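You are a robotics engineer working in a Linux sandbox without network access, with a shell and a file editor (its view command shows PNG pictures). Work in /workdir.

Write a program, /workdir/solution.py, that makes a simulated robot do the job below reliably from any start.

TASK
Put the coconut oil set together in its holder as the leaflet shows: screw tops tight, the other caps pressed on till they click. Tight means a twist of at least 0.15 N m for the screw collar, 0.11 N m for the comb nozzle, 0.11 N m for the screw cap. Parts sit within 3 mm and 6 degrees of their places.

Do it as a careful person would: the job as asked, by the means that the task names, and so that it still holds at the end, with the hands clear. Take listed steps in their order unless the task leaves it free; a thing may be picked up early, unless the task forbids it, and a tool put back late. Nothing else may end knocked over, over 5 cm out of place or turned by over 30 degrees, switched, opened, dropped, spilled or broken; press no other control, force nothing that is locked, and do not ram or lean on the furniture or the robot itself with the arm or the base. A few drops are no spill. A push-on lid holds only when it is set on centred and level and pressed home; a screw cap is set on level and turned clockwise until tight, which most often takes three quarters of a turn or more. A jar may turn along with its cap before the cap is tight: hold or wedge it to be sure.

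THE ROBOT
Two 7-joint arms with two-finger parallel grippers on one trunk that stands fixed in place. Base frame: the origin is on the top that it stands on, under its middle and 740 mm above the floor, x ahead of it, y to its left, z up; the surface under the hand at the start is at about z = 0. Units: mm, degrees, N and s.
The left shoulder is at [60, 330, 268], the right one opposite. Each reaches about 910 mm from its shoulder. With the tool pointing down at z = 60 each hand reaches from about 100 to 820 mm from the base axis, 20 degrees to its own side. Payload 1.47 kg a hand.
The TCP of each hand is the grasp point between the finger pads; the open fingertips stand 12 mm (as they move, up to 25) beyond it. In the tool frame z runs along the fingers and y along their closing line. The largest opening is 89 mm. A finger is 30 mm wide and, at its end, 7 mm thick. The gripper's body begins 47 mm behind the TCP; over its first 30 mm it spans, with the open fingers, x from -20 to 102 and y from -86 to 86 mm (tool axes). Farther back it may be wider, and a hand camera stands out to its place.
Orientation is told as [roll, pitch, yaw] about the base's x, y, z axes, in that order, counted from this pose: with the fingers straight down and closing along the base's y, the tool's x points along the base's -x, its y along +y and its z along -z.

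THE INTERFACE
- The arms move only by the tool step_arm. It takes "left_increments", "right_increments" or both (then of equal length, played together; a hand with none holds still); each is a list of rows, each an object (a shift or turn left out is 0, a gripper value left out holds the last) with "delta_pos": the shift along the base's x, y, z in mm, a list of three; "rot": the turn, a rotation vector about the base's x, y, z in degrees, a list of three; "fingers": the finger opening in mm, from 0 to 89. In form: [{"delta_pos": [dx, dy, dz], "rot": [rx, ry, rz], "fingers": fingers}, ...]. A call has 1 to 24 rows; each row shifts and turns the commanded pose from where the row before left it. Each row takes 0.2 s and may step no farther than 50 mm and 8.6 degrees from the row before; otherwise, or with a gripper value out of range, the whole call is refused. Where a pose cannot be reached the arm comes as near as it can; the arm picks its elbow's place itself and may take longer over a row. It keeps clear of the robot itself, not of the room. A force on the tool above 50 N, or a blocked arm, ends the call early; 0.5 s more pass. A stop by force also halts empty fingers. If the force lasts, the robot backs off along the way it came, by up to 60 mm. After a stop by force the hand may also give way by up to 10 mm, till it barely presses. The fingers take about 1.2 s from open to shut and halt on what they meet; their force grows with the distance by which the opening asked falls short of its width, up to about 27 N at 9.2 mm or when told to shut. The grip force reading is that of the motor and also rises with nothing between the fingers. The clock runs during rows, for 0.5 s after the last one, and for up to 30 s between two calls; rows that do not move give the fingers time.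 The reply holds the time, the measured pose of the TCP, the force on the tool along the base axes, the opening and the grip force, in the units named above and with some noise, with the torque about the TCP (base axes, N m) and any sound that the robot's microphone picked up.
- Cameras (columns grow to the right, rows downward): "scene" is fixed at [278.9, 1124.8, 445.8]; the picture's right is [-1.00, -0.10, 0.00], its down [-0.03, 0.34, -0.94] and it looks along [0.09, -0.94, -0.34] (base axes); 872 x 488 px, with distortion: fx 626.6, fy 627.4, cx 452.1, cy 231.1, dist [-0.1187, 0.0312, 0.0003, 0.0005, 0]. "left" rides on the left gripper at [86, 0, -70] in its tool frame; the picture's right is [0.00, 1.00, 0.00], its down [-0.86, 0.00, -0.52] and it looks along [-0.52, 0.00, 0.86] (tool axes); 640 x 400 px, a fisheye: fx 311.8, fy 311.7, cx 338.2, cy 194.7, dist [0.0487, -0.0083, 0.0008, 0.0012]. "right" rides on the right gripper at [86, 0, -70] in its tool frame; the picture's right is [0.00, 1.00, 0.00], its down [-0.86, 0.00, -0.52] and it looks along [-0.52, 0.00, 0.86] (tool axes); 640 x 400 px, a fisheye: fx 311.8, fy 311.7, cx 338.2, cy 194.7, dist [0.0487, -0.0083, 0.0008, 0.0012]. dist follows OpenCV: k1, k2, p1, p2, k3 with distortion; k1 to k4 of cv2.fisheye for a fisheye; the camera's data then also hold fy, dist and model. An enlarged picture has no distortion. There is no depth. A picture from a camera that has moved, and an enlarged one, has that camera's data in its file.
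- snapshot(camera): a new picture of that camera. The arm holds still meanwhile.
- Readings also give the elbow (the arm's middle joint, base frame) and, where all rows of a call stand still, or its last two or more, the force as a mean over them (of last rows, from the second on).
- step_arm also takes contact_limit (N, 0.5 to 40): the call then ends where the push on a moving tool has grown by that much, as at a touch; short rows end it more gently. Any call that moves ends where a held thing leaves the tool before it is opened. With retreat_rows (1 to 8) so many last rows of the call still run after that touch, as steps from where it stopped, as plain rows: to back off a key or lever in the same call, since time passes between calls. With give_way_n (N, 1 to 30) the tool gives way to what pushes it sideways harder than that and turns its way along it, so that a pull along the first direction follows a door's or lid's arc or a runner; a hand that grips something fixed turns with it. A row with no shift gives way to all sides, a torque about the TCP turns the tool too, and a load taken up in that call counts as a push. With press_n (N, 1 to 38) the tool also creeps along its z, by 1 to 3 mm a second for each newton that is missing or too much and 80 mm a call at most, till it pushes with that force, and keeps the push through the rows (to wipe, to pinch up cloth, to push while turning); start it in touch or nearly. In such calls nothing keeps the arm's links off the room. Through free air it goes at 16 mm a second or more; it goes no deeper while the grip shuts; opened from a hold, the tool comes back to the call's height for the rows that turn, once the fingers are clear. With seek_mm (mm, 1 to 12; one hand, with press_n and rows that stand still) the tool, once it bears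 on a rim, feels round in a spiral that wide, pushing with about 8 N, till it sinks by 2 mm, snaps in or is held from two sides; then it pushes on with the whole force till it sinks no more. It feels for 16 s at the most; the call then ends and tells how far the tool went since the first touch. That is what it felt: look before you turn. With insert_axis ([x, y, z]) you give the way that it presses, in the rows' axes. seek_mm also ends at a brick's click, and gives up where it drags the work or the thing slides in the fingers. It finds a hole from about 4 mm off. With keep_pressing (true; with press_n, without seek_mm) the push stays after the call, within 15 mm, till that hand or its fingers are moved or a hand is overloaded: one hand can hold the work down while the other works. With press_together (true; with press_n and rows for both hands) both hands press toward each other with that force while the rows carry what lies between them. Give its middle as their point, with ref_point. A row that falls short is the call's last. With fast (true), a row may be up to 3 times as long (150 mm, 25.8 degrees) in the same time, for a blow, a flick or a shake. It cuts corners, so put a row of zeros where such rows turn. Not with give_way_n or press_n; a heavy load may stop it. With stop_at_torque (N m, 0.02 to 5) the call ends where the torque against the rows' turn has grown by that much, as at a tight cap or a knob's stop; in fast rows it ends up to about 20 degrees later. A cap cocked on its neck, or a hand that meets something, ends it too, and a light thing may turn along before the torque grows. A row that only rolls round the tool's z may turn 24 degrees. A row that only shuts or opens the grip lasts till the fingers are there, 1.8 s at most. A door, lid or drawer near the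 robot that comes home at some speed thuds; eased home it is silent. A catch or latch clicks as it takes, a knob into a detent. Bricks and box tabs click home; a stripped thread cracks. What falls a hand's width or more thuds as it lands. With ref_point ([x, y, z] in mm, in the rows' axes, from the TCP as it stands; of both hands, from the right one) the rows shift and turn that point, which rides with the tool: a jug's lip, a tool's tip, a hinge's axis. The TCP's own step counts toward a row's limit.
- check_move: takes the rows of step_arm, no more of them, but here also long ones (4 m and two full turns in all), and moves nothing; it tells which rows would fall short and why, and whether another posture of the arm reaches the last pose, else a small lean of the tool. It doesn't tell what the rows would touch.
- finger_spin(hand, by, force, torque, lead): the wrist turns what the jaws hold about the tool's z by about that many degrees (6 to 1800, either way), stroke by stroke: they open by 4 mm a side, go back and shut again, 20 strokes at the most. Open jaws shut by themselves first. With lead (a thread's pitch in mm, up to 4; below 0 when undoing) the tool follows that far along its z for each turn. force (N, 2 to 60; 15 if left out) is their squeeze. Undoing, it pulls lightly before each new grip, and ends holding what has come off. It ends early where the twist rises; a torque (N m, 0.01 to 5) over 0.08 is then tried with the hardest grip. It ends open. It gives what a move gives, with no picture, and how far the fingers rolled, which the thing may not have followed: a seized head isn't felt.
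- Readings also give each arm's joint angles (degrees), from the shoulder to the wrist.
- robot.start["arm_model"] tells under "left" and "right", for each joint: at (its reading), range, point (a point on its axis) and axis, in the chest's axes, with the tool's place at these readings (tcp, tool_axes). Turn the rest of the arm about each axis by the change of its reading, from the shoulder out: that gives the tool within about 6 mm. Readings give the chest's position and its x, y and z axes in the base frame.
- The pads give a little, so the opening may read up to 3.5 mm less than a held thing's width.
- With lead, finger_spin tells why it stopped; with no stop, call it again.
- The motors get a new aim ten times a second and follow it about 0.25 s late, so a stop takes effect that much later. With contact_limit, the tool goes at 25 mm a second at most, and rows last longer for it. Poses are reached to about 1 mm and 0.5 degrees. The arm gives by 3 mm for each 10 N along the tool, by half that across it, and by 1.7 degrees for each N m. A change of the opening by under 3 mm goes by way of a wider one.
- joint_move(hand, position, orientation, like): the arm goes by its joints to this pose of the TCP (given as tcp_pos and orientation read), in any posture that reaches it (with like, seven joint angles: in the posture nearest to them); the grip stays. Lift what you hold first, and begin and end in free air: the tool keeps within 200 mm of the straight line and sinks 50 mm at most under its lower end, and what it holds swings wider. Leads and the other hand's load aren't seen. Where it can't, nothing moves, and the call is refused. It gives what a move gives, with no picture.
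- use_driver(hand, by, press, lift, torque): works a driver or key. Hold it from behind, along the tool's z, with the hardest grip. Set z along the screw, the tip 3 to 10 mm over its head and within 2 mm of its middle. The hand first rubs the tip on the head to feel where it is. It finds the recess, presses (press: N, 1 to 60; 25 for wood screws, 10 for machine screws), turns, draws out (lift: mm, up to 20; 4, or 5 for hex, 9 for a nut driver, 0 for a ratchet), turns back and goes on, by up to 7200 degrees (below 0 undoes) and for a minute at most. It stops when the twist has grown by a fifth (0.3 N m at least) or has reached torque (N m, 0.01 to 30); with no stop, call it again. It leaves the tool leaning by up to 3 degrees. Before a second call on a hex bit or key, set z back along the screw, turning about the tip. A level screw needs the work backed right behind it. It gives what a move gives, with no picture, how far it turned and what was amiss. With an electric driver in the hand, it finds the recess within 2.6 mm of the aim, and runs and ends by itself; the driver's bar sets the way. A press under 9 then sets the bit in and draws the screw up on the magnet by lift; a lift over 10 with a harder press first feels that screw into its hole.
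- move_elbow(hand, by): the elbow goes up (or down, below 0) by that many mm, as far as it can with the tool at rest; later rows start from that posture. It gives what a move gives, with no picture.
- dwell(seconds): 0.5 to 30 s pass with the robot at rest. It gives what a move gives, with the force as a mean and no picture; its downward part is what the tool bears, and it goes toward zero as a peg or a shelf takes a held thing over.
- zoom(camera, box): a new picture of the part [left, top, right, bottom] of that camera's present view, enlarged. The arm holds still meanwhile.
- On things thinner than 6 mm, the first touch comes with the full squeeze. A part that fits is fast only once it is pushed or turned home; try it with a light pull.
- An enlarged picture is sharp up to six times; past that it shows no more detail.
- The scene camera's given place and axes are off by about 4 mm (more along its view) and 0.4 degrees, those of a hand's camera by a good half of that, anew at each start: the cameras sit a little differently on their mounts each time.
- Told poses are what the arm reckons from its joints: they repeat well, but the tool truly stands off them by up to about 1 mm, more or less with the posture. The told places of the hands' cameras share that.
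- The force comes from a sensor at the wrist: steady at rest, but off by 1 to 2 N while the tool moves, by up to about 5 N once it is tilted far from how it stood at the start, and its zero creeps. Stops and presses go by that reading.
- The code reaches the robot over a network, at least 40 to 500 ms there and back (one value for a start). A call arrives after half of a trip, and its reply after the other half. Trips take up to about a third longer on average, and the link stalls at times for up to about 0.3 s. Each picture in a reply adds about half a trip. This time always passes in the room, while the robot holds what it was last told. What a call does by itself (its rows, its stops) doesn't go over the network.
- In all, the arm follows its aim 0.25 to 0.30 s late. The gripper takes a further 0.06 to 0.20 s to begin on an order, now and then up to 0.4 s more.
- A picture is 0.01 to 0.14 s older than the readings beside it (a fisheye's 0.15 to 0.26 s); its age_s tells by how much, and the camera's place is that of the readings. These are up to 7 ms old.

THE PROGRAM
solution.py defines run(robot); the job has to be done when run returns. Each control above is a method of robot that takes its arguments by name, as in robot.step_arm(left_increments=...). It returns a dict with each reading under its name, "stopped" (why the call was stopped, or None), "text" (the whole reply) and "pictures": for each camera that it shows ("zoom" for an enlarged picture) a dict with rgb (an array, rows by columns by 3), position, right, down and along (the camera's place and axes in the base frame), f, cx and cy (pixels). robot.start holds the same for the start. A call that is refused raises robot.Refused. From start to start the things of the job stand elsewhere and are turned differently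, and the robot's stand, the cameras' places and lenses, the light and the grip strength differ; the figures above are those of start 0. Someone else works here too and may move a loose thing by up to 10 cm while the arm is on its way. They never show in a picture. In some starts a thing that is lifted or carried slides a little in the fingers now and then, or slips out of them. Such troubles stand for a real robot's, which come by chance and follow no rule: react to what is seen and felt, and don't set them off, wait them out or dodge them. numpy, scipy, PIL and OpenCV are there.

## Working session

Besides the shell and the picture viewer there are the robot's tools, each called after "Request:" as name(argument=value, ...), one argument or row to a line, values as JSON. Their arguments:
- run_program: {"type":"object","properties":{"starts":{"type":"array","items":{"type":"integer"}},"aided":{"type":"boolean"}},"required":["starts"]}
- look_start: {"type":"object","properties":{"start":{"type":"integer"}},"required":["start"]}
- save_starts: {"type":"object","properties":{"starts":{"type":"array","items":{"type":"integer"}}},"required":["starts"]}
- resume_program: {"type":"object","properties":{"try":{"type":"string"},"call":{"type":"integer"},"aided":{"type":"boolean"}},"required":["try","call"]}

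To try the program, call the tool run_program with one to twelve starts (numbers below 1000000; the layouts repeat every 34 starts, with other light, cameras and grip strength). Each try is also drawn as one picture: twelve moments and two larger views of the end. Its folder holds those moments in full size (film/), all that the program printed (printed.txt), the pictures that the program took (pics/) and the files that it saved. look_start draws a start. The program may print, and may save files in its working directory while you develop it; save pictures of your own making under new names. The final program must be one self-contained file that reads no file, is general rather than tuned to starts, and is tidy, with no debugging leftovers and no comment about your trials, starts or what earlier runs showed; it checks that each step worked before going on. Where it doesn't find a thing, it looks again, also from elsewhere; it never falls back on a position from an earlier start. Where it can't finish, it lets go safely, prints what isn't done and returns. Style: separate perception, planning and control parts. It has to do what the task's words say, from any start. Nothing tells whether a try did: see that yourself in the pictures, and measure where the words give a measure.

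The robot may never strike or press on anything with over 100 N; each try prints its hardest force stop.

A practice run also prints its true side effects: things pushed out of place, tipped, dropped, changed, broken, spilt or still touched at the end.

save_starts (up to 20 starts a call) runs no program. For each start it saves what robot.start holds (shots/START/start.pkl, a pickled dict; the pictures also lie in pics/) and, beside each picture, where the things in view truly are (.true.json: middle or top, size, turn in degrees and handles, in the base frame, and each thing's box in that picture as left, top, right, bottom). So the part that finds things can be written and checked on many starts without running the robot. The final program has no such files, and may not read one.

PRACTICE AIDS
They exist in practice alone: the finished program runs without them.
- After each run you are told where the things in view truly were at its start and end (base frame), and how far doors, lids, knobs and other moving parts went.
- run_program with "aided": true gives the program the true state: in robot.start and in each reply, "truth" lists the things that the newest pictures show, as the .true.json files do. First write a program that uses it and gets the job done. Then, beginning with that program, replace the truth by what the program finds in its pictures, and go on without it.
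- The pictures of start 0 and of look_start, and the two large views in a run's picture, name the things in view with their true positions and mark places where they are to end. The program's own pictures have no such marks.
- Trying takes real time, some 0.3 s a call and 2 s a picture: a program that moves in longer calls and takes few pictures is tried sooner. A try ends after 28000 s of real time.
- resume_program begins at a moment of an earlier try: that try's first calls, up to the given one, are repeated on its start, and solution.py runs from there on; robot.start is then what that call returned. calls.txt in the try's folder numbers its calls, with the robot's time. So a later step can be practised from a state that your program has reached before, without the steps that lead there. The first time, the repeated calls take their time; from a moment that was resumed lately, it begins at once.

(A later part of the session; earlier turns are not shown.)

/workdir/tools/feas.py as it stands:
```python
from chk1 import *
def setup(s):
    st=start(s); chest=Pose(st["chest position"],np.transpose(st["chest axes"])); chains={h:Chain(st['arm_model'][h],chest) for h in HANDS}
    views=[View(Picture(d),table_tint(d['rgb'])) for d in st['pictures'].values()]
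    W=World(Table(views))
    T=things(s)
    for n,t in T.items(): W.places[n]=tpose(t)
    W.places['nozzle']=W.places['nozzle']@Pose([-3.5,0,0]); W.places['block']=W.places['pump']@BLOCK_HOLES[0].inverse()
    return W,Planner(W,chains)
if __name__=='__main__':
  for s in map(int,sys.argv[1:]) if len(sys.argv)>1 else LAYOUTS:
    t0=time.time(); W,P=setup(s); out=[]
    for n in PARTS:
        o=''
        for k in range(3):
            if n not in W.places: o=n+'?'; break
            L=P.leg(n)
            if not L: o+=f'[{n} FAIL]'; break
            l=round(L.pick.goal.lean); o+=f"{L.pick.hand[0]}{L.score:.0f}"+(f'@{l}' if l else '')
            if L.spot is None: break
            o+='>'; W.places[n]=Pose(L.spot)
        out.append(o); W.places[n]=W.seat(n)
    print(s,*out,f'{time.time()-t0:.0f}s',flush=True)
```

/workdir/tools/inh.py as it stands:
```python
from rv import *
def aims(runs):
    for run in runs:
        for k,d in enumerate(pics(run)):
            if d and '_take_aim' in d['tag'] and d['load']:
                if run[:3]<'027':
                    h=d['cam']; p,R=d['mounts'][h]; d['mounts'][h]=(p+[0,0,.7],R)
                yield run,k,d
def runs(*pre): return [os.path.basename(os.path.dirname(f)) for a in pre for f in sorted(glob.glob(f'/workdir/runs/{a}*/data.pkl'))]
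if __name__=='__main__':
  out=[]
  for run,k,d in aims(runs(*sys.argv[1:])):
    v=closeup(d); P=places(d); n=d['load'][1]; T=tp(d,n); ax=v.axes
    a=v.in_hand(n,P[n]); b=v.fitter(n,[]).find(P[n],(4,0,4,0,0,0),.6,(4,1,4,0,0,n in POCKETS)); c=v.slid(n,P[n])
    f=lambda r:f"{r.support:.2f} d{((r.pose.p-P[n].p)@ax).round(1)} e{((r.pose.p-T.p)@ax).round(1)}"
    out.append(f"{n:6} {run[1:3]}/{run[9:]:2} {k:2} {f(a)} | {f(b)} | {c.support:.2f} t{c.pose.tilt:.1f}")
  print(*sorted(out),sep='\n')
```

```bash
cd /workdir && cat src/60_* src/62_* src/64_* src/66_*
```

```text
# ======================================================================================
# Control
# ======================================================================================

class Link:
    """The robot, with its newest readings and a count of the clicks that it has heard."""

    def __init__(self, robot):
        self.robot, self.state, self.clicks = robot, robot.start, 0

    def call(self, name, **arguments):
        try:
            reply = getattr(self.robot, name)(**arguments)
        except self.robot.Refused as refusal:
            raise Refusal(f"{name} was refused: {refusal}") from None
        if "left_tcp_pos" in reply:
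            self.state = reply
        self.clicks += any(sound in str(reply.get("heard")) for sound in ("snap", "click"))
        return reply


class Arm:
    """One arm's motions."""

    def __init__(self, link, name):
        self.link, self.name = link, name
        chest = Pose(link.state["chest position"], np.transpose(link.state["chest axes"]))
        self.chain = Chain(link.state["arm_model"][name], chest)
        self.aim = self.pose

    def reading(self, key):
        return np.array(self.link.state[f"{self.name}_{key}"], float)

    @property
    def pose(self):
        return Pose.from_reading(self.reading("tcp_pos"), self.reading("orientation"))

    @property
    def q(self):
        return self.reading("joint angles")

    @property
    def opening(self):
        return float(self.reading("opening"))

    @property
    def twist(self):
        return float(self.reading("wrist_torque")[2])

    def play(self, rows, **options):
        """Plays the rows; returns the last reply."""
        for first in range(0, len(rows), 24):
            reply = self.link.call("step_arm", **{f"{self.name}_increments": rows[first:first + 24]}, **options)
            for row in rows[first:first + 24]:
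                self.aim = Pose(self.aim.p + row.get("delta_pos", 0), turn(row.get("rot", (0, 0, 0))) @ self.aim.R)
            if reply["stopped"] or options.keys() & {"press_n", "give_way_n", "ref_point"}:
                self.aim = self.pose
            if reply["stopped"]:
                break
        return reply

    def rows_to(self, *poses, step=30.0, start=None):
        """The rows that lead through these poses."""
        rows = []
        for a, b in itertools.pairwise((start or self.aim, *poses)):
            shift, rotation = b.p - a.p, turn_vector(b.R @ a.R.T)
            count = int(np.ceil(max(np.linalg.norm(shift) / step, np.linalg.norm(rotation) / 8, 0.001)))
            rows += [{"delta_pos": (shift / count).tolist(), "rot": (rotation / count).tolist()}] * count
        return rows

    def line(self, *poses, step=30.0, **options):
        """Straight moves that must not be stopped; they end at rest."""
        if self.play(self.rows_to(*poses, step=step) + [{}], **options)["stopped"]:
            raise Blocked(f"the {self.name} hand was stopped on its way")
        if np.linalg.norm(self.pose.p - poses[-1].p) > 6:
            raise Blocked(f"the {self.name} hand fell short of its aim")

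    def roll(self, angle, step=24.0, pitch=0.0, **options):
        """Turns the tool clockwise, as seen from above, and follows a thread of this pitch."""
        count = int(np.ceil(abs(angle) / step))
        return self.play([{"rot": [0, 0, -angle / count], "delta_pos": [0, 0, -pitch * angle / count / 360]}] * count, **options)

    def bear(self, pose, force):
        """Aims so far past the pose, at the height that it has now, that the tool pushes straight down with this force."""
        shift, rotation = self.chain.give(self.q, UP * force)
        return self.play(self.rows_to(Pose(np.r_[pose.p[:2], self.pose.p[2]] - shift, turn(-rotation) @ pose.R), step=2.5))

    def fingers(self, opening):
        return self.play([{"fingers": float(np.clip(opening, 0, FULL_OPENING))}])

    def joints(self, goal):
        """A joint move in hops short enough to be played as they are."""
        start = self.q
        p = self.chain.forward(np.linspace(start, goal, 9))[0]
        if segment_distance(p, p[0], p[-1]).max() > 110 or p[:, 2].min() < min(p[0, 2], p[-1, 2]) - 25:
            self.joints((start + goal) / 2)
            return self.joints(goal)
        position, orientation = self.chain.pose(goal).reading()
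        reply = self.link.call("joint_move", hand=self.name, position=position, orientation=orientation,
                               like=np.asarray(goal).tolist())
        self.aim = self.pose if reply["stopped"] else Pose.from_reading(position, orientation)
        if reply["stopped"]:
            raise Blocked(f"the {self.name} arm was stopped on its way")
        return reply


class Eye:
    """A hand's camera; its true place on the hand is found from the sight of the fingers."""

    def __init__(self, link, arm):
        self.link, self.arm = link, arm
        self.lens = Picture(link.state["pictures"][arm.name])
        self.mount = arm.pose.inverse() @ self.lens.pose
        self.tint = table_tint(self.lens.rgb)
        self.calibrated = False

    def camera(self, tool=None):
        return self.lens.moved((tool or self.arm.pose) @ self.mount)

    def glance(self):
        data = self.link.call("snapshot", camera=self.arm.name)["pictures"][self.arm.name]
        return Picture(data, self.arm.pose @ self.mount)

    def look(self, points, margin=0.0):
        """A close-up of these points and of so many mm round them."""
        points = np.vstack([points + margin * side for side in (*np.eye(3), *-np.eye(3))])
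        data = self.link.call("zoom", camera=self.arm.name, box=self.camera().box_round(points))["pictures"]["zoom"]
        return CloseUp(Picture(data, self.arm.pose @ self.mount), self.tint, self.arm.pose, self.arm.opening)

    def calibrate(self):
        """Needs empty fingers, half open and at rest."""
        view = self.look(self.arm.pose @ cuboid((-12, 20), (-44, 44), (-5, 30)).rings.reshape(-1, 3))
        (fingers, tool), knuckles = view.hand
        fitter = Fitter(fingers, [(view.picture, [knuckles])], tool.R)
        fit = fitter.find(tool, (6, 6, 6, 0, 0, 0), 0.8, (4, 4, 4, 0.15, 0.15, 0.15))
        if fit.support > LEAST_SUPPORT:
            self.mount, self.calibrated = fit.pose.inverse() @ tool @ self.mount, True


class Load(NamedTuple):
    """A part in a hand; `grip` is its pose in the tool frame, which is only roughly known once it is not `firm`."""

    hand: str
    name: str
    grip: Pose
    firm: bool = True


class Crew:
    """Both arms, moved so that they keep clear of each other and of the things."""

    def __init__(self, robot):
        self.link = Link(robot)
        self.arms = {hand: Arm(self.link, hand) for hand in HANDS}
        self.eyes = {hand: Eye(self.link, arm) for hand, arm in self.arms.items()}
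        self.stand = stand_solids([arm.chain.shoulder for arm in self.arms.values()])
        pictures = {camera: Picture(data) for camera, data in robot.start["pictures"].items()}
        self.scene_tint = table_tint(pictures["scene"].rgb)
        self.first_views = [self.view(camera, picture) for camera, picture in pictures.items()]
        self.world = World(Table(self.first_views))
        self.planner = Planner(self.world, {hand: arm.chain for hand, arm in self.arms.items()})
        self.load = None

    def outlines(self, camera, q=None):
        """What of the robot may hide the table from a camera, with that camera's arm at q or where it is."""
        solids, outlines = list(self.stand), []
        for hand, arm in self.arms.items():
            if hand == camera:
                posture = arm.q if q is None else q
                solids += arm.chain.link_solids(posture)
                outlines += outlines_of(hand_covers(arm.pose if q is None else arm.chain.pose(q), arm.opening))
            else:
                solids += arm.chain.solids(arm.q, arm.opening)
        return outlines + [solid.outline() for solid in solids]

    def view(self, camera, picture=None):
        """A wide view from one of the cameras."""
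        if camera in HANDS:
            return View(picture or self.eyes[camera].glance(), self.eyes[camera].tint, self.outlines(camera))
        picture = picture or Picture(self.link.call("snapshot", camera=camera)["pictures"][camera])
        return View(picture, self.scene_tint, self.outlines(camera), trust=0.3)

    def wake(self):
        """Raises both hands above all that may stand on the table, and half shuts them."""
        for arm in self.arms.values():
            rows = arm.rows_to(arm.pose.shifted(UP * max(340 - arm.pose.p[2], 0)))
            arm.play(rows + [{"fingers": HALF_OPEN}, {}, {}])

    def solids(self, hand):
        """An arm as it stands, with its load."""
        arm = self.arms[hand]
        solids = arm.chain.solids(arm.q, arm.opening)
        if self.load and self.load.hand == hand:
            balls = load_balls(self.load.name, arm.pose @ self.load.grip)
            solids.append(Capsule(balls[0, :3], balls[-1, :3], balls[0, 3], SELF_GAP))
        return solids

    def check_load(self):
        """Notes it if the load has left the fingers, or has turned between them."""
        if self.load:
            arm, name = self.arms[self.load.hand], self.load.name
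            if arm.opening < 2:
                self.world.lose(name, arm.pose.p)
                self.load = None
                arm.fingers(HALF_OPEN)
            elif not grips(name, arm.opening):
                self.load = self.load._replace(firm=False)

    def doubt_load(self):
        """Calls for a new grip on the load, unless it is the pump, which cannot be stood on the table."""
        if self.load and self.load.name != "pump":
            self.load = self.load._replace(firm=False)

    def _route(self, hand, goal):
        arm, load = self.arms[hand], self.load if self.load and self.load.hand == hand else None
        body = self.planner.body(hand, arm.opening, load=load and load_balls(load.name, load.grip),
                                 others=self.solids(other_hand(hand)), travelling=True)
        up = load.grip.R[:, 2] if load and is_upright(arm.pose @ load.grip) and is_upright(arm.chain.pose(goal) @ load.grip) else None
        return Router(body, arm.q, goal, up).route()

    def _reach(self, hand, goals):
        """Brings an arm to the first of these postures that it finds a way to; tells whether it did."""
        for goal in goals:
            if np.abs(goal - self.arms[hand].q).max() < 1:
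                return True
            route = self.planner.room(hand, goal, self.solids(other_hand(hand))) > 0 and self._route(hand, goal)
            if route:
                with contextlib.suppress(Refusal):
                    for q in route:
                        self.arms[hand].joints(q)
                    return True
        return False

    def retire(self, hand):
        """Brings an arm to one of its resting postures."""
        other = other_hand(hand)
        return self._reach(hand, self.planner.rests_for(other, self.arms[other].q[None], self.arms[hand].q)[:3])

    def travel(self, hand, postures):
        """Brings an arm to the first of these postures, with the other arm out of the way of them all."""
        postures, other = np.atleast_2d(postures), other_hand(hand)
        for stuck in (False, True):
            if stuck:
                self.retire(hand)
            way = np.vstack([postures, np.linspace(self.arms[hand].q, postures[0], 8)])
            if stuck or self.planner.room(hand, way, self.solids(other)) < 35:
                self._reach(other, self.planner.rests_for(hand, postures, self.arms[other].q, way)[:3])
            if self.planner.room(hand, postures, self.solids(other)) > 0 and self._reach(hand, postures[:1]):
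                return
        raise Blocked(f"the {hand} arm finds no way")


LEAST_SCORE = 0.15
REACH = 800.0


class Scout:
    """Finds things: picks out candidates in wide views, and goes to where close-ups can bear them out."""

    def __init__(self, crew):
        self.crew, self.world = crew, crew.world
        self.viewpoints = None

    def find_leaflet(self, views):
        """The leaflet is large enough to be told from wide views alone; it faces the robot."""
        guesses = [self.world.places["leaflet"]] if "leaflet" in self.world.places else [
            pose for score, pose in Survey(self.world.table, views).candidates("leaflet", [])
            if score > 0.3 and pose.R[:, 1] @ pose.p > 0]
        if guesses:
            fitter = Fitter(SHAPES["leaflet"], [(view.picture, []) for view in views])
            self.world.places["leaflet"] = fitter.find(guesses[0], (16, 16, 0, 0, 0, 5), 4, keep=2).pose
            for view in views:
                view.picture.forget_edges()

    def search(self, names, views=(), near=None, fallen=False, rounds=10):
        """Looks for these things, first round the point `near`, till all are found or the views run out."""
        crew, table = self.crew, self.world.table
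        survey = Survey(table, list(views) + [crew.view("scene")])
        refuted = {name: [] for name in names}
        self.viewpoints = self.viewpoints or list_viewpoints(crew.planner)
        viewpoints, hands = list(self.viewpoints), [hand for hand in HANDS if crew.arms[hand].pose.p[2] > 100]
        for _ in range(rounds):
            for hand in hands:
                if not crew.eyes[hand].calibrated and abs(crew.arms[hand].opening - HALF_OPEN) < 3:
                    crew.eyes[hand].calibrate()
            survey.views += [crew.view(hand) for hand in hands]
            if "leaflet" not in self.world.places:
                self.find_leaflet(survey.views)
            doubtful = [spot for name in names if name not in self.world.places
                        for spot in self._examine(name, survey, refuted[name], fallen)]
            if all(name in self.world.places for name in names):
                break
            hands = self._go_and_see(viewpoints, self._wanted(survey, doubtful, near))
            if not hands:
                break
        return survey

    def _examine(self, name, survey, refuted, fallen):
        """Takes close-ups of a thing's candidates; returns the spots that call for a better view."""
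        if name == "pump" and not fallen:
            return self._examine_block(refuted)
        doubtful = []
        for score, guess in survey.candidates(name, outlines_of(self.world.covers())):
            if score < LEAST_SCORE or sum(np.linalg.norm(guess.p - spot) < 20 for spot, _ in refuted) >= 2:
                continue
            corners = guess @ SHAPES[name].corners
            view = self._close_up(guess.p, corners, SHAPES[name].height / 2 if fallen else 0, refuted)
            pose = view and view.identify(name, guess, self.world.covers(), fallen)
            if pose:
                self.world.places[name] = pose
                return []
            doubtful.append((score, guess.p))
        return doubtful

    def _examine_block(self, refuted):
        """The pump stands in one of the block's holes."""
        if "block" not in self.world.places:
            return []
        block, covers = self.world.places["block"], self.world.covers()
        holes = [block @ hole for hole in BLOCK_HOLES]
        view = self._close_up(block.p + UP * 70, np.vstack([hole @ SHAPES["pump"].corners[-200:] for hole in holes]), 0, refuted)
        if view:
            fit = max((view.track("pump", hole, covers, 6) for hole in holes), key=lambda fit: fit.support)
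            if view.bears_out("pump", fit, covers):
                self.world.places["pump"] = fit.pose
                return []
        return [(0.5, block.p)]

    def _close_up(self, spot, corners, margin, refuted):
        """A close-up from the hand that sees the spot best, unless it has been looked at from there before."""
        table, known = self.world.table, outlines_of(self.world.covers())
        probes = corners[::max(1, len(corners) // 40)]
        cell = tuple(np.clip(((table.pose.inverse() @ spot)[:2] + table.half) / CELL, 0, np.array(table.cells.shape[:2]) - 1).astype(int))

        def quality(hand):
            camera = self.crew.eyes[hand].camera()
            hidden = ndimage.binary_dilation(table.shadow(camera.pose.p, self.crew.outlines(hand) + known, spot[2] + 8), iterations=3)
            seen_before = any(np.linalg.norm(spot - at) < 20 and np.linalg.norm(camera.pose.p - eye) < 50 for at, eye in refuted)
            return 0.0 if hidden[cell] or seen_before else np.percentile(sharpness(camera, probes), 25)

        best, hand = max((quality(hand), hand) for hand in HANDS)
        if best < SHARP_ENOUGH:
            return None
        view = self.crew.eyes[hand].look(corners, 22 + margin)
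        refuted.append((spot, view.picture.pose.p))
        return view

    def _wanted(self, survey, doubtful, near):
        """A coarse map of where another view would help."""
        table, known = self.world.table, outlines_of(self.world.covers())
        cells = table.cells[::COARSE, ::COARSE]
        seen = sum(weight for _, weight in survey.weights(8, known))[::COARSE, ::COARSE]
        reach = np.min([np.linalg.norm((cells - arm.chain.shoulder)[..., :2], axis=2) for arm in self.crew.arms.values()], 0)
        wanted = np.exp(-seen / 0.2) * np.clip((REACH - reach) / 150, 0, 1) * np.clip(table.margin(cells) / 150, 0, 1)
        if near is not None:
            wanted *= 0.1 + 3 * np.exp(-(np.linalg.norm((cells - near)[..., :2], axis=2) / 150) ** 2)
        for score, spot in doubtful:
            distance = np.linalg.norm((cells - spot)[..., :2], axis=2)
            wanted += 25 * score * (distance < 1.1 * COARSE * CELL)
        return wanted

    def _go_and_see(self, viewpoints, wanted):
        """Moves a hand to the best of the viewpoints left; returns a list of the hands that have moved."""
        crew, known = self.crew, outlines_of(self.world.covers())
        for _ in range(4):
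            index = best_viewpoint(viewpoints, self.world.table, wanted, lambda v: crew.eyes[v.hand].camera(v.tool),
                                   lambda v: crew.outlines(v.hand, v.q) + known)
            if index is None:
                break
            viewpoint = viewpoints.pop(index)
            if crew.load and crew.load.hand == viewpoint.hand:
                continue
            try:
                crew.travel(viewpoint.hand, viewpoint.q)
                return [viewpoint.hand]
            except Trouble as trouble:
                print(trouble)
        return []
```

```bash
cd /workdir && cat src/70_* src/80_*
```

```text
PITCH = 3.0
PRESS_FORCES = (8.0, 11.5, 15.0)
PECKS = np.array([0.45 * np.sqrt(k) * level(137.5 * k) * (1.3, 1, 0) for k in range(16)])


class Skills:
    """The steps that bring a part from where it is to its seat; each raises Trouble if it does not work."""

    def __init__(self, crew):
        self.crew, self.world, self.planner = crew, crew.world, crew.planner

    def take(self, name, move):
        """Picks a part up."""
        self.crew.arms[move.hand].fingers(PARTS[name].width + SPARE_OPENING)
        with self._hovering(move) as arm:
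            self._grip(arm, name, move)
        if not self.crew.load:
            raise Trouble("it slipped out of the fingers")

    def set_down(self, spots):
        """Puts the load on the table, at the first of these spots that will do."""
        hand, name, grip, _ = self.crew.load
        move = first_good(self.planner.set_down(hand, name, grip, spot) for spot in spots)
        if not move:
            raise Trouble("there is no way to set it down")
        with self._hovering(move) as arm:
            self._lower(arm, move.goal, 12, 4)
            self._release(arm)
        pose = self.world.places[name]
        self.world.places[name] = Pose.upright(pose.p * [1, 1, 0], pose.yaw) if is_upright(pose) else pose

    def fit(self, move):
        """Brings the load to its seat and makes it fast."""
        with self._hovering(move) as arm:
            self._take_aim(arm)
            self._bring_home(arm, move)

    def fasten_again(self, name, move):
        """Takes hold of a part that is on its seat but not known to be fast, and makes it so."""
        self.crew.arms[move.hand].fingers(PARTS[name].width + SPARE_OPENING)
        with self._hovering(move) as arm:
            self._grip(arm, name, move)
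            self._bring_home(arm, move)

    @contextlib.contextmanager
    def _hovering(self, move):
        """Brings a hand to a move's hover and afterwards, whatever happens, back up."""
        arm = self.crew.arms[move.hand]
        try:
            self.crew.travel(move.hand, move.postures)
            try:
                arm.line(move.hover, contact_limit=10)
                yield arm
            finally:
                self._withdraw(arm, move)
        except Blocked:
            self.planner.failures.append(move)
            self.crew.doubt_load()
            raise

    def _withdraw(self, arm, move):
        for _ in range(2):
            out = self._back_out(arm, move)
            if not arm.play(arm.rows_to(out, out.shifted(move.high.p - move.hover.p), step=25))["stopped"]:
                break
        self.crew.check_load()

    @staticmethod
    def _back_out(arm, move):
        """The pose at the hover's height that the tool gets to by the way that it came."""
        way = move.hover.p - move.goal.p
        return arm.aim.shifted(way * max(move.hover.p[2] - arm.aim.p[2], 0) / way[2])

    def _look_at(self, arm, things, covers, margin):
        """A close-up of what can be seen of these (name, pose)."""
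        eye = self.crew.eyes[arm.name]
        seen = [pose @ SHAPES[name].outline(pose, eye.camera(), covers, 60)[0] for name, pose in things]
        return eye.look(np.vstack(seen + [things[0][1] @ SHAPES[things[0][0]].corners[-1:]]), margin)

    def _grip(self, arm, name, move):
        """From the hover: finds the part anew, goes down to it and shuts the fingers on it."""
        old, covers = self.world.places[name], self.world.covers([name])
        view = self._look_at(arm, [(name, old)], covers, 12)
        fit = view.track(name, old, covers, 8, 8)
        if fit.support < TRACKED:
            self.world.lose(name, old.p)
            raise Trouble("it is not where it was")
        self.world.places[name], middle = fit.pose, old @ (0, 0, PARTS[name].waist)
        shift, turned = fit.pose @ (0, 0, PARTS[name].waist) - middle, wrap(bearing(fit.pose) - bearing(old))
        if name == "nozzle" and is_upright(old):
            askew, turned = abs(wrap(fit.pose.yaw - move.goal.yaw, 180)) > 31, 0.0
        else:
            askew = abs(turned) > 8
        if askew or np.linalg.norm(shift) > 6:
            raise Trouble("it stands otherwise than it seemed from afar")
        hover, goal = (pose.turned(UP * turned, middle).shifted(shift) for pose in (move.hover, move.goal))
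        arm.line(hover, goal, step=15, contact_limit=8)
        arm.fingers(0)
        if not grips(name, arm.opening):
            arm.fingers(PARTS[name].width + SPARE_OPENING)
            raise Trouble("the fingers did not get it")
        grip = arm.pose.inverse() @ self.world.places.pop(name)
        self.crew.load = Load(arm.name, name, centred(name, grip))

    def _release(self, arm):
        _, name, grip, _ = self.crew.load
        arm.bear(arm.pose, 0)
        self.world.places[name], self.crew.load = arm.pose @ grip, None
        arm.fingers(PARTS[name].width + SPARE_OPENING - 2)

    def _take_aim(self, arm):
        """Measures the load and what it goes onto in one picture."""
        world, (hand, name, grip, _) = self.world, self.crew.load
        onto, held, seat = PARTS[name].onto, arm.pose @ grip, world.seat(name)
        mouth_at = world.top([onto])
        ring = Cylinder(Pose(seat.p * [1, 1, 0]), PARTS[name].width / 2 + 9, mouth_at - 15, mouth_at + 3).outline()
        view = self.crew.eyes[hand].look(np.vstack([held @ SHAPES[name].corners, ring]), 4)
        fit = view.in_hand(name, held)
        if fit.support < (TRACKED if np.linalg.norm(fit.pose.p - held.p) < 1.5 else SURE):
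            self.crew.load = Load(hand, name, arm.pose.inverse() @ view.slid(name, held).pose)
            self.crew.doubt_load()
            raise Trouble("it has slid in the fingers")
        self.crew.load = Load(hand, name, arm.pose.inverse() @ fit.pose)
        guide, skip = ("blue with roller", [onto, "roller"]) if name == "cap" else (onto, [onto])
        target = view.track(guide, world.places[onto], world.covers(skip) + [(SHAPES[name], fit.pose)], 5, 2)
        if target.support < TRACKED:
            raise Trouble("its place is not where it was")
        world.move(onto, target.pose)

    @staticmethod
    def _lower(arm, goal, slow_from, limit):
        """Goes down to a little past the goal, or till the tool meets something; tells whether it did."""
        slow = Pose(np.r_[goal.p[:2], min(goal.p[2] + slow_from, arm.aim.p[2])], goal.R)
        rows = arm.rows_to(Pose(np.r_[goal.p[:2], arm.aim.p[2]], goal.R), slow, step=4)
        return bool(arm.play(rows + arm.rows_to(goal.shifted(-UP * 3), step=2, start=slow), contact_limit=limit)["stopped"])

    def _height(self, arm):
        """How far the load is over its seat."""
        _, name, grip, _ = self.crew.load
        return (arm.pose @ grip).p[2] - self.world.seat(name).p[2]

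    def _bring_home(self, arm, move):
        """Lowers the load onto its seat, makes it fast, lets go of it and looks at it."""
        hand, name, grip, _ = self.crew.load
        part, clicks = PARTS[name], self.crew.link.clicks
        goal = self._insert(arm)
        try:
            if part.how == "press":
                self._press(arm, goal, clicks)
            elif part.how == "screw":
                self._screw(arm)
        finally:
            self._release(arm)
        if part.how == "press" and self.crew.link.clicks == clicks:
            self._press_from_above(arm, name)
        arm.line(self._back_out(arm, move))
        self._inspect(arm, name)

    def _has_entered(self, arm):
        return self._height(arm) < PARTS[self.crew.load.name].travel

    def _insert(self, arm):
        """Lowers the load till it bears on its seat, not on a rim; returns the tool pose that has it home."""
        _, name, grip, _ = self.crew.load
        seat, yaw = self.world.seat(name), (arm.pose @ grip).yaw
        if name in POCKETS:
            yaw += wrap(seat.yaw - yaw, 90)
        goal = Pose.upright(seat.p, yaw) @ grip.inverse()
        entry = self.world.top(self.world.in_line_with(seat.p) + [PARTS[name].onto]) - seat.p[2] + 3
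        if self._height(arm) > entry:
            arm.line(goal.shifted(UP * self._height(arm)), goal.shifted(UP * entry), step=10)
        goal = self._push_in(arm, goal) if name in POCKETS else self._peck_in(arm, goal)
        if not self._has_entered(arm):
            raise Trouble("it came down on a rim")
        return goal

    def _push_in(self, arm, goal):
        """Pushes a bottle into its pocket; its rounded foot finds the way."""
        for _ in range(2):
            self._lower(arm, goal, 10, 5)
            if self._has_entered(arm):
                return goal
        arm.play([{}] * 3, press_n=10, seek_mm=3)
        return arm.pose

    def _peck_in(self, arm, aim):
        """Tries the aim and then spots round it, lifting the load off whatever it meets."""
        name = self.crew.load.name
        for offset in PECKS @ turn(UP * arm.pose.yaw).T:
            goal = aim.shifted(offset)
            if name == "collar":
                self._centre_pump(arm, goal)
            self._lower(arm, goal, PARTS[name].travel + 8, 3)
            if self._has_entered(arm):
                break
            arm.line(arm.aim.shifted(UP * 3))
        return goal

    @staticmethod
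    def _centre_pump(arm, goal):
        """Swirls the collar round the loose pump, just over its flange, which nudges the pump to the middle."""
        middle = goal.shifted(UP * 16)
        swirl = [middle.shifted(radius * level(36 * k)) for k, radius in enumerate(np.linspace(5.6, 4.2, 20))]
        arm.line(middle, *swirl, middle, contact_limit=8)

    def _press(self, arm, goal, clicks):
        """Presses the load home by the grip, as hard as that bears."""
        for force in PRESS_FORCES:
            if self.crew.link.clicks == clicks:
                arm.bear(goal, force)

    def _press_from_above(self, arm, name):
        """Presses on a part's top with the shut fingers till it clicks."""
        clicks, top = self.crew.link.clicks, self.world.seat(name) @ (0, 0, SHAPES[name].height)
        goal = Pose(top - arm.aim.R[:, 2] * fingertip(0), arm.aim.R)
        above = goal.shifted(UP * 14)
        arm.line(arm.aim.shifted(UP * (above.p[2] - arm.aim.p[2])), above)
        arm.fingers(0)
        self._lower(arm, goal, 10, 4)
        for force in (12, 18, 25):
            if self.crew.link.clicks == clicks:
                arm.bear(goal, force)
        arm.line(above)
        arm.fingers(PARTS[name].width + SPARE_OPENING)

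    def _screw(self, arm):
        """Turns the load clockwise, stroke by stroke, till it is tight."""
        name, idle = self.crew.load.name, arm.twist
        for _ in range(10):
            stroke, early = self._room_to_turn(arm, 60), self._height(arm) > 3.5
            arm.bear(Pose.tool(self.world.seat(name).p, arm.aim.yaw), 4 if early else 1)
            if arm.roll(stroke, 24 if early else 14, PITCH, stop_at_torque=0.08)["stopped"]:
                if self._tighten(arm, idle + 1.5 * PARTS[name].twist) > idle + 1.25 * PARTS[name].twist:
                    return
        raise Trouble("it does not get tight")

    def _room_to_turn(self, arm, wanted):
        """How far the wrist can turn the load clockwise; takes a new grip further back if that is less than wanted."""
        hand, name, grip, _ = self.crew.load
        ahead, back = self.planner.roll_range(hand, name, arm.q, self.crew.solids(other_hand(hand)))
        if ahead >= wanted:
            return ahead
        if name == "nozzle":
            back = clear_of_comb((arm.pose @ grip).yaw - arm.pose.yaw, back)
        if ahead + back < 18:
            raise Trouble("the wrist has no room to turn it")
        if back > 0:
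            arm.bear(arm.pose, 0)
            held = Pose.upright(np.r_[self.world.seat(name).p[:2], (arm.pose @ grip).p[2]], (arm.pose @ grip).yaw)
            arm.fingers(regrip_opening(name))
            arm.play(arm.rows_to(Pose.tool(np.r_[held.p[:2], arm.aim.p[2]], arm.aim.yaw)))
            arm.roll(-back)
            arm.fingers(0)
            self.crew.load = Load(hand, name, arm.pose.inverse() @ held)
        return ahead + back

    def _tighten(self, arm, enough):
        """Turns on in small steps till the twist is enough or no longer grows; returns the greatest twist."""
        steps, twists = min(self._room_to_turn(arm, 36) / 3, 20), [arm.twist]
        while twists[-1] < enough and len(twists) <= steps:
            arm.roll(3)
            twists.append(arm.twist)
        arm.roll(-2)
        return max(twists)

    def _inspect(self, arm, name):
        """Makes sure by sight that a part is home."""
        seat = Pose.upright(self.world.seat(name).p, self.world.places[name].yaw)
        covers = self.world.covers([name])
        view = self._look_at(arm, [(name, seat)], covers, 10)
        fit = view.seated(name, seat, covers)
        if fit.support < 0.7 * TRACKED:
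            self.world.lose(name, seat.p)
            raise Trouble("it is not to be seen on its seat")
        self.world.places[name] = fit.pose
        if fit.pose.p[2] > seat.p[2] + 3:
            raise Trouble("it stands too high")
        self.world.places[name] = seat


# ======================================================================================
# The job
# ======================================================================================

ATTEMPTS = 14
THINGS = ("holder", "block", "pump", "brown", "white", "blue", "nozzle", "hood", "collar", "tip", "button", "roller", "cap")


class Job:
    """Fits the parts one after the other, in the leaflet's order."""

    def __init__(self, robot):
        self.crew = Crew(robot)
        self.world, self.planner = self.crew.world, self.crew.planner
        self.scout, self.skills = Scout(self.crew), Skills(self.crew)

    def look_round(self):
        self.scout.find_leaflet(self.crew.first_views)
        self.crew.wake()
        self.scout.search(THINGS, self.crew.first_views)

    def put_on(self, name):
        """Gets one part home; tells whether that worked."""
        for _ in range(ATTEMPTS):
            try:
                if self._advance(name):
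                    return True
            except Trouble as trouble:
                print(f"{PARTS[name].title}: {trouble}")
                self.crew.check_load()
        return False

    def _advance(self, name):
        """Takes a part one leg further; tells whether it is home."""
        crew, planner = self.crew, self.planner
        self._find(PARTS[name].onto)
        if not crew.load:
            self._find(name)
            if self.world.is_over_its_seat(name):
                self.skills.fasten_again(name, needed(planner.regrip(name)))
                return True
            leg = needed(planner.leg(name) or planner.clearing(name))
            self.skills.take(leg.name, leg.pick)
            if leg.spot is not None:
                self.skills.set_down([leg.spot, *planner.free_spots(leg.pick.goal.p, leg.pick.hand)[:5]])
                return False
        move = crew.load.firm and crew.load.name == name and planner.fit(crew.load.hand, name, crew.load.grip)
        if move:
            self.skills.fit(move)
        else:
            self._unload()
        return bool(move)

    def _find(self, name):
        if name not in self.world.places:
            missing = [name] + ["block"] * (name == "pump" and "block" not in self.world.places)
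            self.scout.search(missing[::-1], near=self.world.lost_near.get(name), fallen=name in self.world.lost_near)
        if name not in self.world.places:
            raise Trouble(f"the {PARTS[name].title if name in PARTS else name} is not to be found")

    def _unload(self):
        hand, name, _, _ = self.crew.load
        self.skills.set_down(self.planner.free_spots(self.crew.arms[hand].pose.p, hand)[:6])

    def finish(self):
        """Puts down what is still held, and takes the hands away."""
        with contextlib.suppress(Trouble):
            if self.crew.load:
                self._unload()
        for hand in HANDS:
            with contextlib.suppress(Trouble):
                self.crew.retire(hand)


def needed(plan):
    if not plan:
        raise Trouble("no arm can get at it")
    return plan


def run(robot):
    to_do = list(PARTS)
    try:
        job = Job(robot)
        job.look_round()
        while to_do and job.put_on(to_do[0]):
            to_do.pop(0)
        job.finish()
    except Trouble as trouble:
        print(trouble)
    print("Not done: " + ", ".join(PARTS[name].title for name in to_do) if to_do else "The set is put together.")
```

```bash
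cd /workdir && cat tools/dbg.py tools/drop.py tools/lying.py tools/sum.sh tools/lg.sh; ls runs/030_start23; grep -ho "stopped=[^ ]* [^|]*" runs/02[4-9]*/log.txt runs/030*/log.txt | cut -c1-60 | sed 's/[0-9.-]\+/N/g' | sort | uniq -c | sort -rn | head -20
```

```text
# ---------------------------------------------------------------- development harness
import pickle as _pk, time as _time, sys as _sys, traceback as _tb, resource as _res
np.set_printoptions(precision=1,suppress=True,linewidth=220)
_log=open('log.txt','w',buffering=1); _print=print
def log(*a): _print(*a,file=_log)
def print(*a): _print(*a); log('PRINT',*a)
_NAMES={'marble bottle holder':'holder','brown square bottle':'brown','white square bottle':'white','blue square bottle':'blue','pump':'pump','screw collar':'collar','pump button':'button','pump hood':'hood','comb nozzle':'nozzle','tip cap':'tip','roller ball insert':'roller','screw cap':'cap','leaflet':'leaflet'}
class _D: n=0; pics=0; truth={}; world=None; crew=None; data=open('data.pkl','wb'); t0=_time.time()
def _stack(skip=2):
    f=_sys._getframe(skip); out=[]
    while f and f.f_code.co_name!='run' and len(out)<9:
        if not f.f_code.co_name.startswith(('<','_w')) and f.f_code.co_name not in('call','play'): out.append(f.f_code.co_name)
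        f=f.f_back
    return '<'.join(out[:3])
def _truth(tr):
    if isinstance(tr,dict): tr=tr.get('things',tr)
    for t in tr:
        if t['name'] in _NAMES:
            n=_NAMES[t['name']]; o=_D.truth.get(n)
            if o and np.linalg.norm(np.subtract(o['centre'],t['centre']))>4 and not(_D.crew and _D.crew.load and _D.crew.load.name==n): log('   TRUTH moved',n,np.array(o['centre']),'->',np.array(t['centre']),t['foot_top_z'],t['yaw'])
            _D.truth[n]=t
def _tp(n):
    t=_D.truth.get(n)
    if not t: return None
    P=Pose.upright([*t['centre'][:2],t['foot_top_z'][0]],t['yaw'])
    return P@Pose([-3.5,0,0]) if n=='nozzle' else P
_call=Link.call
def _wcall(self,name,**k):
    if _D.n==0 and 'truth' in self.robot.start: _truth(self.robot.start['truth'])
    try: r=_call(self,name,**k)
    except Trouble as t: log('REFUSED',name,t,k if name!='step_arm' else ''); raise
    _D.n+=1
    h=k.get('hand') or k.get('camera') or ('left' if 'left_increments' in k else 'right' if 'right_increments' in k else '')
    s=f"{_D.n} {r.get('time',0):.0f}s {name[:5]} {h[:1]} {_stack()}"
    if name in('step_arm','joint_move'):
        s+=f" p{np.array(r[h+'_tcp_pos'])} o{np.array(r[h+'_orientation'])} F{np.array(r.get(h+'_mean force',r[h+'_ft_force']))} Mz {r[h+'_wrist_torque'][2]:.2f} w {r[h+'_opening']}"
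        if name=='joint_move': s+=f" dq {np.abs(np.array(r[h+'_joint angles'])-k['like']).max():.0f}"
        c=_D.crew
        if c and c.load and c.load.hand==h and PARTS[c.load.name].onto in c.world.places:
            m=(c.arms[h].pose@c.load.grip).p-c.world.seat(c.load.name).p
            if np.abs(m).max()<40: s+=f' miss{m}'
    if r.get('heard'): s+=f" HEARD {r['heard']}"
    if r.get('stopped'): s+=' STOP '+r['stopped'][:150]
    if 'truth' in r: _truth(r['truth'])
    for c,d in r.get('pictures',{}).items():
        _D.pics+=1; s+=f' pic{_D.pics}'
        d={k2:v for k2,v in d.items() if k2!='rgb'}; d.update(n=_D.n,tag=_stack(),cam=h,png=cv2.imencode('.png',r['pictures'][c]['rgb'][...,:3],[cv2.IMWRITE_PNG_COMPRESSION,1])[1],state={k2:v for k2,v in self.state.items() if k2 not in('pictures','text','truth','arm_model')},T=dict(_D.truth))
        c=_D.crew
        if c: d.update(P={n:(v.p,v.R) for n,v in c.world.places.items()},mounts={h2:(e.mount.p,e.mount.R) for h2,e in c.eyes.items()},tints={h2:e.tint for h2,e in c.eyes.items()},load=c.load and (c.load.hand,c.load.name,c.load.grip.p,c.load.grip.R))
        _pk.dump(d,_D.data); _D.data.flush()
    log(s); return r
Link.call=_wcall
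_cinit=Crew.__init__
def _wcinit(self,robot): _cinit(self,robot); _D.crew=self
Crew.__init__=_wcinit
def _name(shape): return next((n for n,v in SHAPES.items() if v is shape),'fingers')
def _err(n,pose,axes):
    t=_tp(n)
    if not t: return ''
    return f' true{(pose.p-t.p)@axes}'+(f' {wrap(pose.yaw-t.yaw,YAW_PERIODS.get(n,360)):.1f}' if n in YAW_PERIODS or n in('nozzle','leaflet') else '')
_find=Fitter.find
def _wfind(self,pose,*a,**k):
    f=_find(self,pose,*a,**k); n=_name(self.shape); st=_stack()
    if 'identify' not in st: log(f'   fit {n} {st} sup {f.support:.2f}/{f.count} d{(f.pose.p-pose.p)@self.axes} r{turn_vector(f.pose.R@pose.R.T)@self.axes}'+_err(n,f.pose,self.axes))
    return f
Fitter.find=_wfind
_bears=CloseUp.bears_out
def _wbears(self,n,fit,covers):
    r=_bears(self,n,fit,covers); log(f'   bears {n} {_stack()} {r} sup {fit.support:.2f}/{fit.count} col {self.colour_share(n,fit.pose,covers):.2f} tilt {fit.pose.tilt:.0f} at{fit.pose.p}'+_err(n,fit.pose,np.eye(3))); return r
CloseUp.bears_out=_wbears
_cand=Survey.candidates
def _wcand(self,n,*a,**k):
    r=_cand(self,n,*a,**k); t=_tp(n if n!='block' else 'pump')
    log(f'   cand {n}',*[f'{s:.2f}'+(f'({np.linalg.norm((P.p-t.p)[:2]):.0f})' if t else str(P.p[:2].round())) for s,P in r]); return r
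Survey.candidates=_wcand
def _wrap_run(run):
    def wrapped(robot):
        try: run(robot)
        except Exception: log(_tb.format_exc()); _print(_tb.format_exc()[-600:])
        log('END calls',_D.n,'pics',_D.pics,'cpu',round(_time.process_time()),'real',round(_time.time()-_D.t0),'MB',_res.getrusage(0).ru_maxrss//1024)
    return wrapped
if 'run' in globals(): run=_wrap_run(run)
# ---------------------------------------------------------------- drop test
ATTEMPTS=9
_dropped=set(); _travel=Crew.travel; _rng=[None]
def _wtravel(self,hand,postures):
    if _rng[0] is None: _rng[0]=np.random.default_rng(int(abs(self.link.robot.start['left_tcp_pos'][0])*1000)); _dropped.update(n for n in PARTS if _rng[0].uniform()>SHARE.get(n,.5))
    if self.load and self.load.hand==hand and self.load.name not in _dropped:
        n=self.load.name; _dropped.add(n); arm=self.arms[hand]; q=np.atleast_2d(postures)[0]; f=_rng[0].uniform(-.3,.7)
        if f>0 and self.planner.room(hand,np.linspace(arm.q,q,8),self.solids(other_hand(hand)))>20:
            r=self._route(hand,q)
            if r: arm.joints(arm.q+f*(r[0]-arm.q))
        arm.play([{'fingers':PARTS[n].width+9.,'delta_pos':[*_rng[0].uniform(-12,12,2),0]},{'delta_pos':[*_rng[0].uniform(-12,12,2),0]},{}]); arm.fingers(0)
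        log('PRINT DROP',n,arm.pose.p); raise Trouble('dropped')
    return _travel(self,hand,postures)
Crew.travel=_wtravel
SHARE={'brown':.2,'white':.2,'blue':.3,'pump':.6}
def run(robot):
    job=Job(robot); job.look_round(); done={'holder'}
    for n,p in PARTS.items():
        if p.onto in done and (n!='cap' or 'roller' in done) and (n not in('collar','hood') or 'pump' in done) and (n!='button' or 'collar' in done):
            if job.put_on(n): done.add(n)
            else:
                if job.crew.load: job._unload()
    _print('MISSING',set(PARTS)-done)
run=_wrap_run(run)
def print(*a): log('PRINT',*a)
"""offline: every part lying / inverted at random spots -> legs"""
from feas import *
rng=np.random.default_rng(int(sys.argv[1]))
for s in map(int,sys.argv[2:]):
    W,P=setup(s); out=[]
    for n in PARTS:
        if n not in W.places: W.places[n]=W.seat(n); continue
        a,b=W.places[n].p,W.seat(n).p
        for _ in range(50):
            spot=a+(b-a)*rng.uniform()+np.r_[rng.normal(0,30,2),0]; spot[2]=0
            att=lying_attitudes(n)+[turn([0,180,0])]*(n in STANDS_ON_ITS_HEAD and rng.uniform()<.5)
            pose=on_table(n,spot,turn(UP*rng.uniform(0,360))@att[rng.integers(len(att))])
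            if min(so.distance(pose@SHAPES[n].corners).min() for so in W.solids([n])+P.stand)>-1: break
        W.places[n]=pose; o=n[:3]+('^' if is_inverted(pose) else '')+':'
        for k in range(7):
            L=P.leg(n) or P.clearing(n)
            if not L:
                pose=W.places[n]; mid=pose@SHAPES[n].middle
                D={m:min(pc.solid(p,0).distance(mid) for pc in SHAPES[m].pieces) for m,p in W.places.items() if m!=n}; D['stand']=min(so.distance(mid) for so in P.stand)
                o+='FAIL['+','.join(f'{m[:4]}{D[m]:.0f}' for m in sorted(D,key=D.get)[:2])+f' pick{int(any(P.pick(h,n,pose,*w) for h in HANDS for w in ways_to_pick(pose)))}]'; break
            o+=(L.name[:3] if L.name!=n else '')+f'{round(L.pick.goal.lean)}'
            if L.spot is None: break
            grip=L.pick.goal.inverse()@W.places[L.name]; m=P.set_down(L.pick.hand,L.name,grip,L.spot)
            if not m: o+='NOPUT'; break
            q=m.goal@grip; h=lowest(L.name,q); o+=f'({h:.0f})>' if h>1.5 else '>'
            W.places[L.name]=q.shifted(-UP*h)
        else: o+='LOOP'
        out+=[o]*('FAIL' in o or 'LOOP' in o or 'NOPUT' in o); W.places[n]=W.seat(n)
    print(s,*out,flush=True)
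#!/bin/bash
awk '/^[0-9]+ /{n=$1} /TRUTH|PRINT|REFUSED|END|thud|crack|STOP|Trace/&&!/_lower|roll</{print n": "$0}' /workdir/runs/$1/log.txt | sed -E 's/ o\[[^]]*\]//; s/ +/ /g; s/\[ /[/g; s/ \]/]/g' | cut -c1-${W:-170}
#!/bin/bash
# lg.sh RUN FROM TO : compact log between two call numbers
awk -v a=$2 -v b=$3 '/^[0-9]+ /{n=$1} n>=a&&n<=b' /workdir/runs/$1/log.txt | grep -v "cand " | sed -E 's/ o\[[^]]*\]//; s/ +/ /g; s/\[ /[/g; s/ \]/]/g; s/step_ //; s/<(__enter__|__exit__|_advance|put_on)//g; s/STOP .*(force on the tool changed|torque grew|left the tool|blocked).*/STOP \1/' | cut -c1-${W:-150}
calls.txt
data.pkl
film
film.png
log.txt
pics
printed.txt
solution.py
```

```bash
cd /workdir && cat tools/fal.py tools/feas.py tools/both.sh tools/dev.py; sed -n 1,200p tools/fake.py
```

```text
"""identify(fallen) on all logged close-ups of fallen parts"""
from inh import *
import time
H={n:SHAPES[n].height for n in PARTS}; rng=np.random.default_rng(0); seen={}; ims=[]; labs=[]
last=[None]; _b=CloseUp.bears_out
def wb(s,n,f,c): last[0]=f; return _b(s,n,f,c)
CloseUp.bears_out=wb
for run in runs(*sys.argv[2:]):
  for k,d in enumerate(pics(run)):
    if not d or not('_close_up' in d['tag'] or '_grip' in d['tag']): continue
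    v=None
    for n,t in d['T'].items():
        if n not in PARTS or (sys.argv[1]!='all' and n not in sys.argv[1].split(',')) or (d['load'] and d['load'][1]==n): continue
        lo,hi=t['foot_top_z']; c=np.array(t['centre'])
        if (abs(hi-lo-H[n])<1.3 and (abs(lo)<1 or lo>45 or 6<lo<31)) or c[2]>60: continue
        v=v or closeup(d); px=v.picture.project(c)
        if not v.picture.inside(px,130) or v.picture.focus[0]/np.linalg.norm(c-v.picture.pose.p)<1.5: continue
        key=(run,n,tuple((c//25).tolist())); seen[key]=seen.get(key,0)+1
        if seen[key]>2: continue
        cov=[(SHAPES[m],p) for m,p in places(d).items() if m!=n]; t0=time.process_time()
        floor=32*(lo>22); P=v.identify(n,Pose(np.r_[c[:2]+rng.normal(0,4,2),floor]),cov,True); f=last[0]
        e=f.pose@SHAPES[n].middle-c
        ok=P is not None and np.linalg.norm(e)<3.5
        print('ok ' if ok else 'NONE' if P is None else 'OFF',run[1:3],run[9:],k,n,f'{f.support:.2f}/{f.count} t{f.pose.tilt:.0f} e{e.round(0)} z{lo:.0f},{hi:.0f} {time.process_time()-t0:.0f}s',flush=True) if not ok or os.environ.get('V') else None
        seen[ok]=seen.get(ok,0)+1
        if not ok: ims.append(draw(v.picture,[(SHAPES[n],f.pose)],v.hand,count=150)); labs.append(f'{run[9:]}/{k}')
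print(seen.get(True),seen.get(False))
if ims: cv2.imwrite('/workdir/view/a.png',montage(ims[:12],4,.45,labs[:12]))
from chk1 import *
def setup(s):
    st=start(s); chest=Pose(st["chest position"],np.transpose(st["chest axes"])); chains={h:Chain(st['arm_model'][h],chest) for h in HANDS}
    views=[View(Picture(d),table_tint(d['rgb'])) for d in st['pictures'].values()]
    W=World(Table(views))
    T=things(s)
    for n,t in T.items(): W.places[n]=tpose(t)
    W.places['nozzle']=W.places['nozzle']@Pose([-3.5,0,0]); W.places['block']=W.places['pump']@BLOCK_HOLES[0].inverse()
    return W,Planner(W,chains)
if __name__=='__main__':
  for s in map(int,sys.argv[1:]) if len(sys.argv)>1 else LAYOUTS:
    t0=time.time(); W,P=setup(s); out=[]
    for n in PARTS:
        o=''
        for k in range(3):
            if n not in W.places: o=n+'?'; break
            L=P.leg(n)
            if not L: o+=f'[{n} FAIL]'; break
            l=round(L.pick.goal.lean); o+=f"{L.pick.hand[0]}{L.score:.0f}"+(f'@{l}' if l else '')
            if L.spot is None: break
            o+='>'; W.places[n]=Pose(L.spot)
        out.append(o); W.places[n]=W.seat(n)
    print(s,*out,f'{time.time()-t0:.0f}s',flush=True)
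#!/bin/bash
# runs a tool on all layouts in two processes
export OMP_NUM_THREADS=1 OPENBLAS_NUM_THREADS=1
cd /workdir
python3 "$@" 0 1 2 3 5 6 7 8 9 10 11 12 13 14 15 16 > /tmp/f1.txt 2>&1 &
python3 "$@" 17 18 19 20 21 22 23 24 25 26 27 28 29 30 31 32 33 > /tmp/f2.txt 2>&1
wait; cat /tmp/f1.txt /tmp/f2.txt
import sys,glob,pickle,json,time
sys.path.insert(0,'/workdir/tools')
from montage import montage
for _f in sorted(glob.glob('/workdir/src/*.py')): exec(compile(open(_f).read(),_f,'exec'),globals())
np.set_printoptions(precision=2,suppress=True,linewidth=160)
def start(s): return pickle.load(open(f'/workdir/shots/{s}/start.pkl','rb'))
def truth(s):
    T={}
    for c in ('scene','left','right'):
        for t in json.load(open(f'/workdir/shots/{s}/pics/000_{c}.true.json'))['things']: T[t['name']]=t
    return T
LAYOUTS=[s for s in range(34) if s!=4]
from chk1 import *
class Fake:
    class Refused(Exception): pass
    def __init__(s,n):
        s.start=start(n); s.st=dict(s.start); chest=Pose(s.st["chest position"],np.transpose(s.st["chest axes"])); s.ch={h:Chain(s.st['arm_model'][h],chest) for h in HANDS}; s.moves=0
    def set(s,h,q):
        s.st=dict(s.st); p,o=s.ch[h].pose(q).reading(); s.st.update({h+'_joint angles':list(q),h+'_tcp_pos':p,h+'_orientation':o,'stopped':None}); return s.st
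    def joint_move(s,hand,position,orientation,like): s.moves+=1; return s.set(hand,like)
    def step_arm(s,**k):
        for h in HANDS:
            for r in k.get(h+'_increments',[]):
                q=np.array(s.st[h+'_joint angles']); P=s.ch[h].pose(q)
                q=s.ch[h].solve(P.p+r.get('delta_pos',0),turn(r.get('rot',(0,0,0)))@P.R,q)[0][0]; s.set(h,q)
                if 'fingers' in r: s.st[h+'_opening']=r['fingers']
        return s.st
def crew_for(n):
    R=Fake(n); C=Crew(R); W=C.world
    for m,t in things(n).items(): W.places[m]=tpose(t)
    W.places['nozzle']=W.places['nozzle']@Pose([-3.5,0,0]); W.places['block']=W.places['pump']@BLOCK_HOLES[0].inverse()
    C.wake(); return R,C
if __name__=='__main__':
  for s in map(int,sys.argv[1:]):
    t0=time.time(); R,C=crew_for(s); W,P=C.world,C.planner; out=[]
    def go(m,tag):
        t=time.time(); k=R.moves
        try: C.travel(m.hand,m.postures); r=''
        except Trouble as e: r='!!'; C.link.state=R.set(m.hand,m.postures[0])
        t=time.time()-t
        if r or t>3 or R.moves-k>6: out.append(f'{tag}{m.hand[0]}{r}:{R.moves-k}/{t:.0f}s')
    for n in PARTS:
        for k in range(3):
            if n not in W.places: break
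            L=P.leg(n)
            if not L: out.append(n+' NOLEG'); break
            h=L.pick.hand; C.arms[h].fingers(PARTS[n].width+14); go(L.pick,n+'-pick-'); grip=L.pick.goal.inverse()@W.places.pop(n); C.load=Load(h,n,grip); C.arms[h].fingers(PARTS[n].width)
            m=P.fit(h,n,grip) if L.spot is None else P.set_down(h,n,grip,L.spot)
            if not m: out.append(n+' NOFIT'); C.load=None; break
            go(m,n+'-put-'); C.load=None; W.places[n]=m.goal@grip
            if L.spot is None: break
        W.places[n]=W.seat(n)
    print(s,*out,f'moves {R.moves} {time.time()-t0:.0f}s',flush=True)
```

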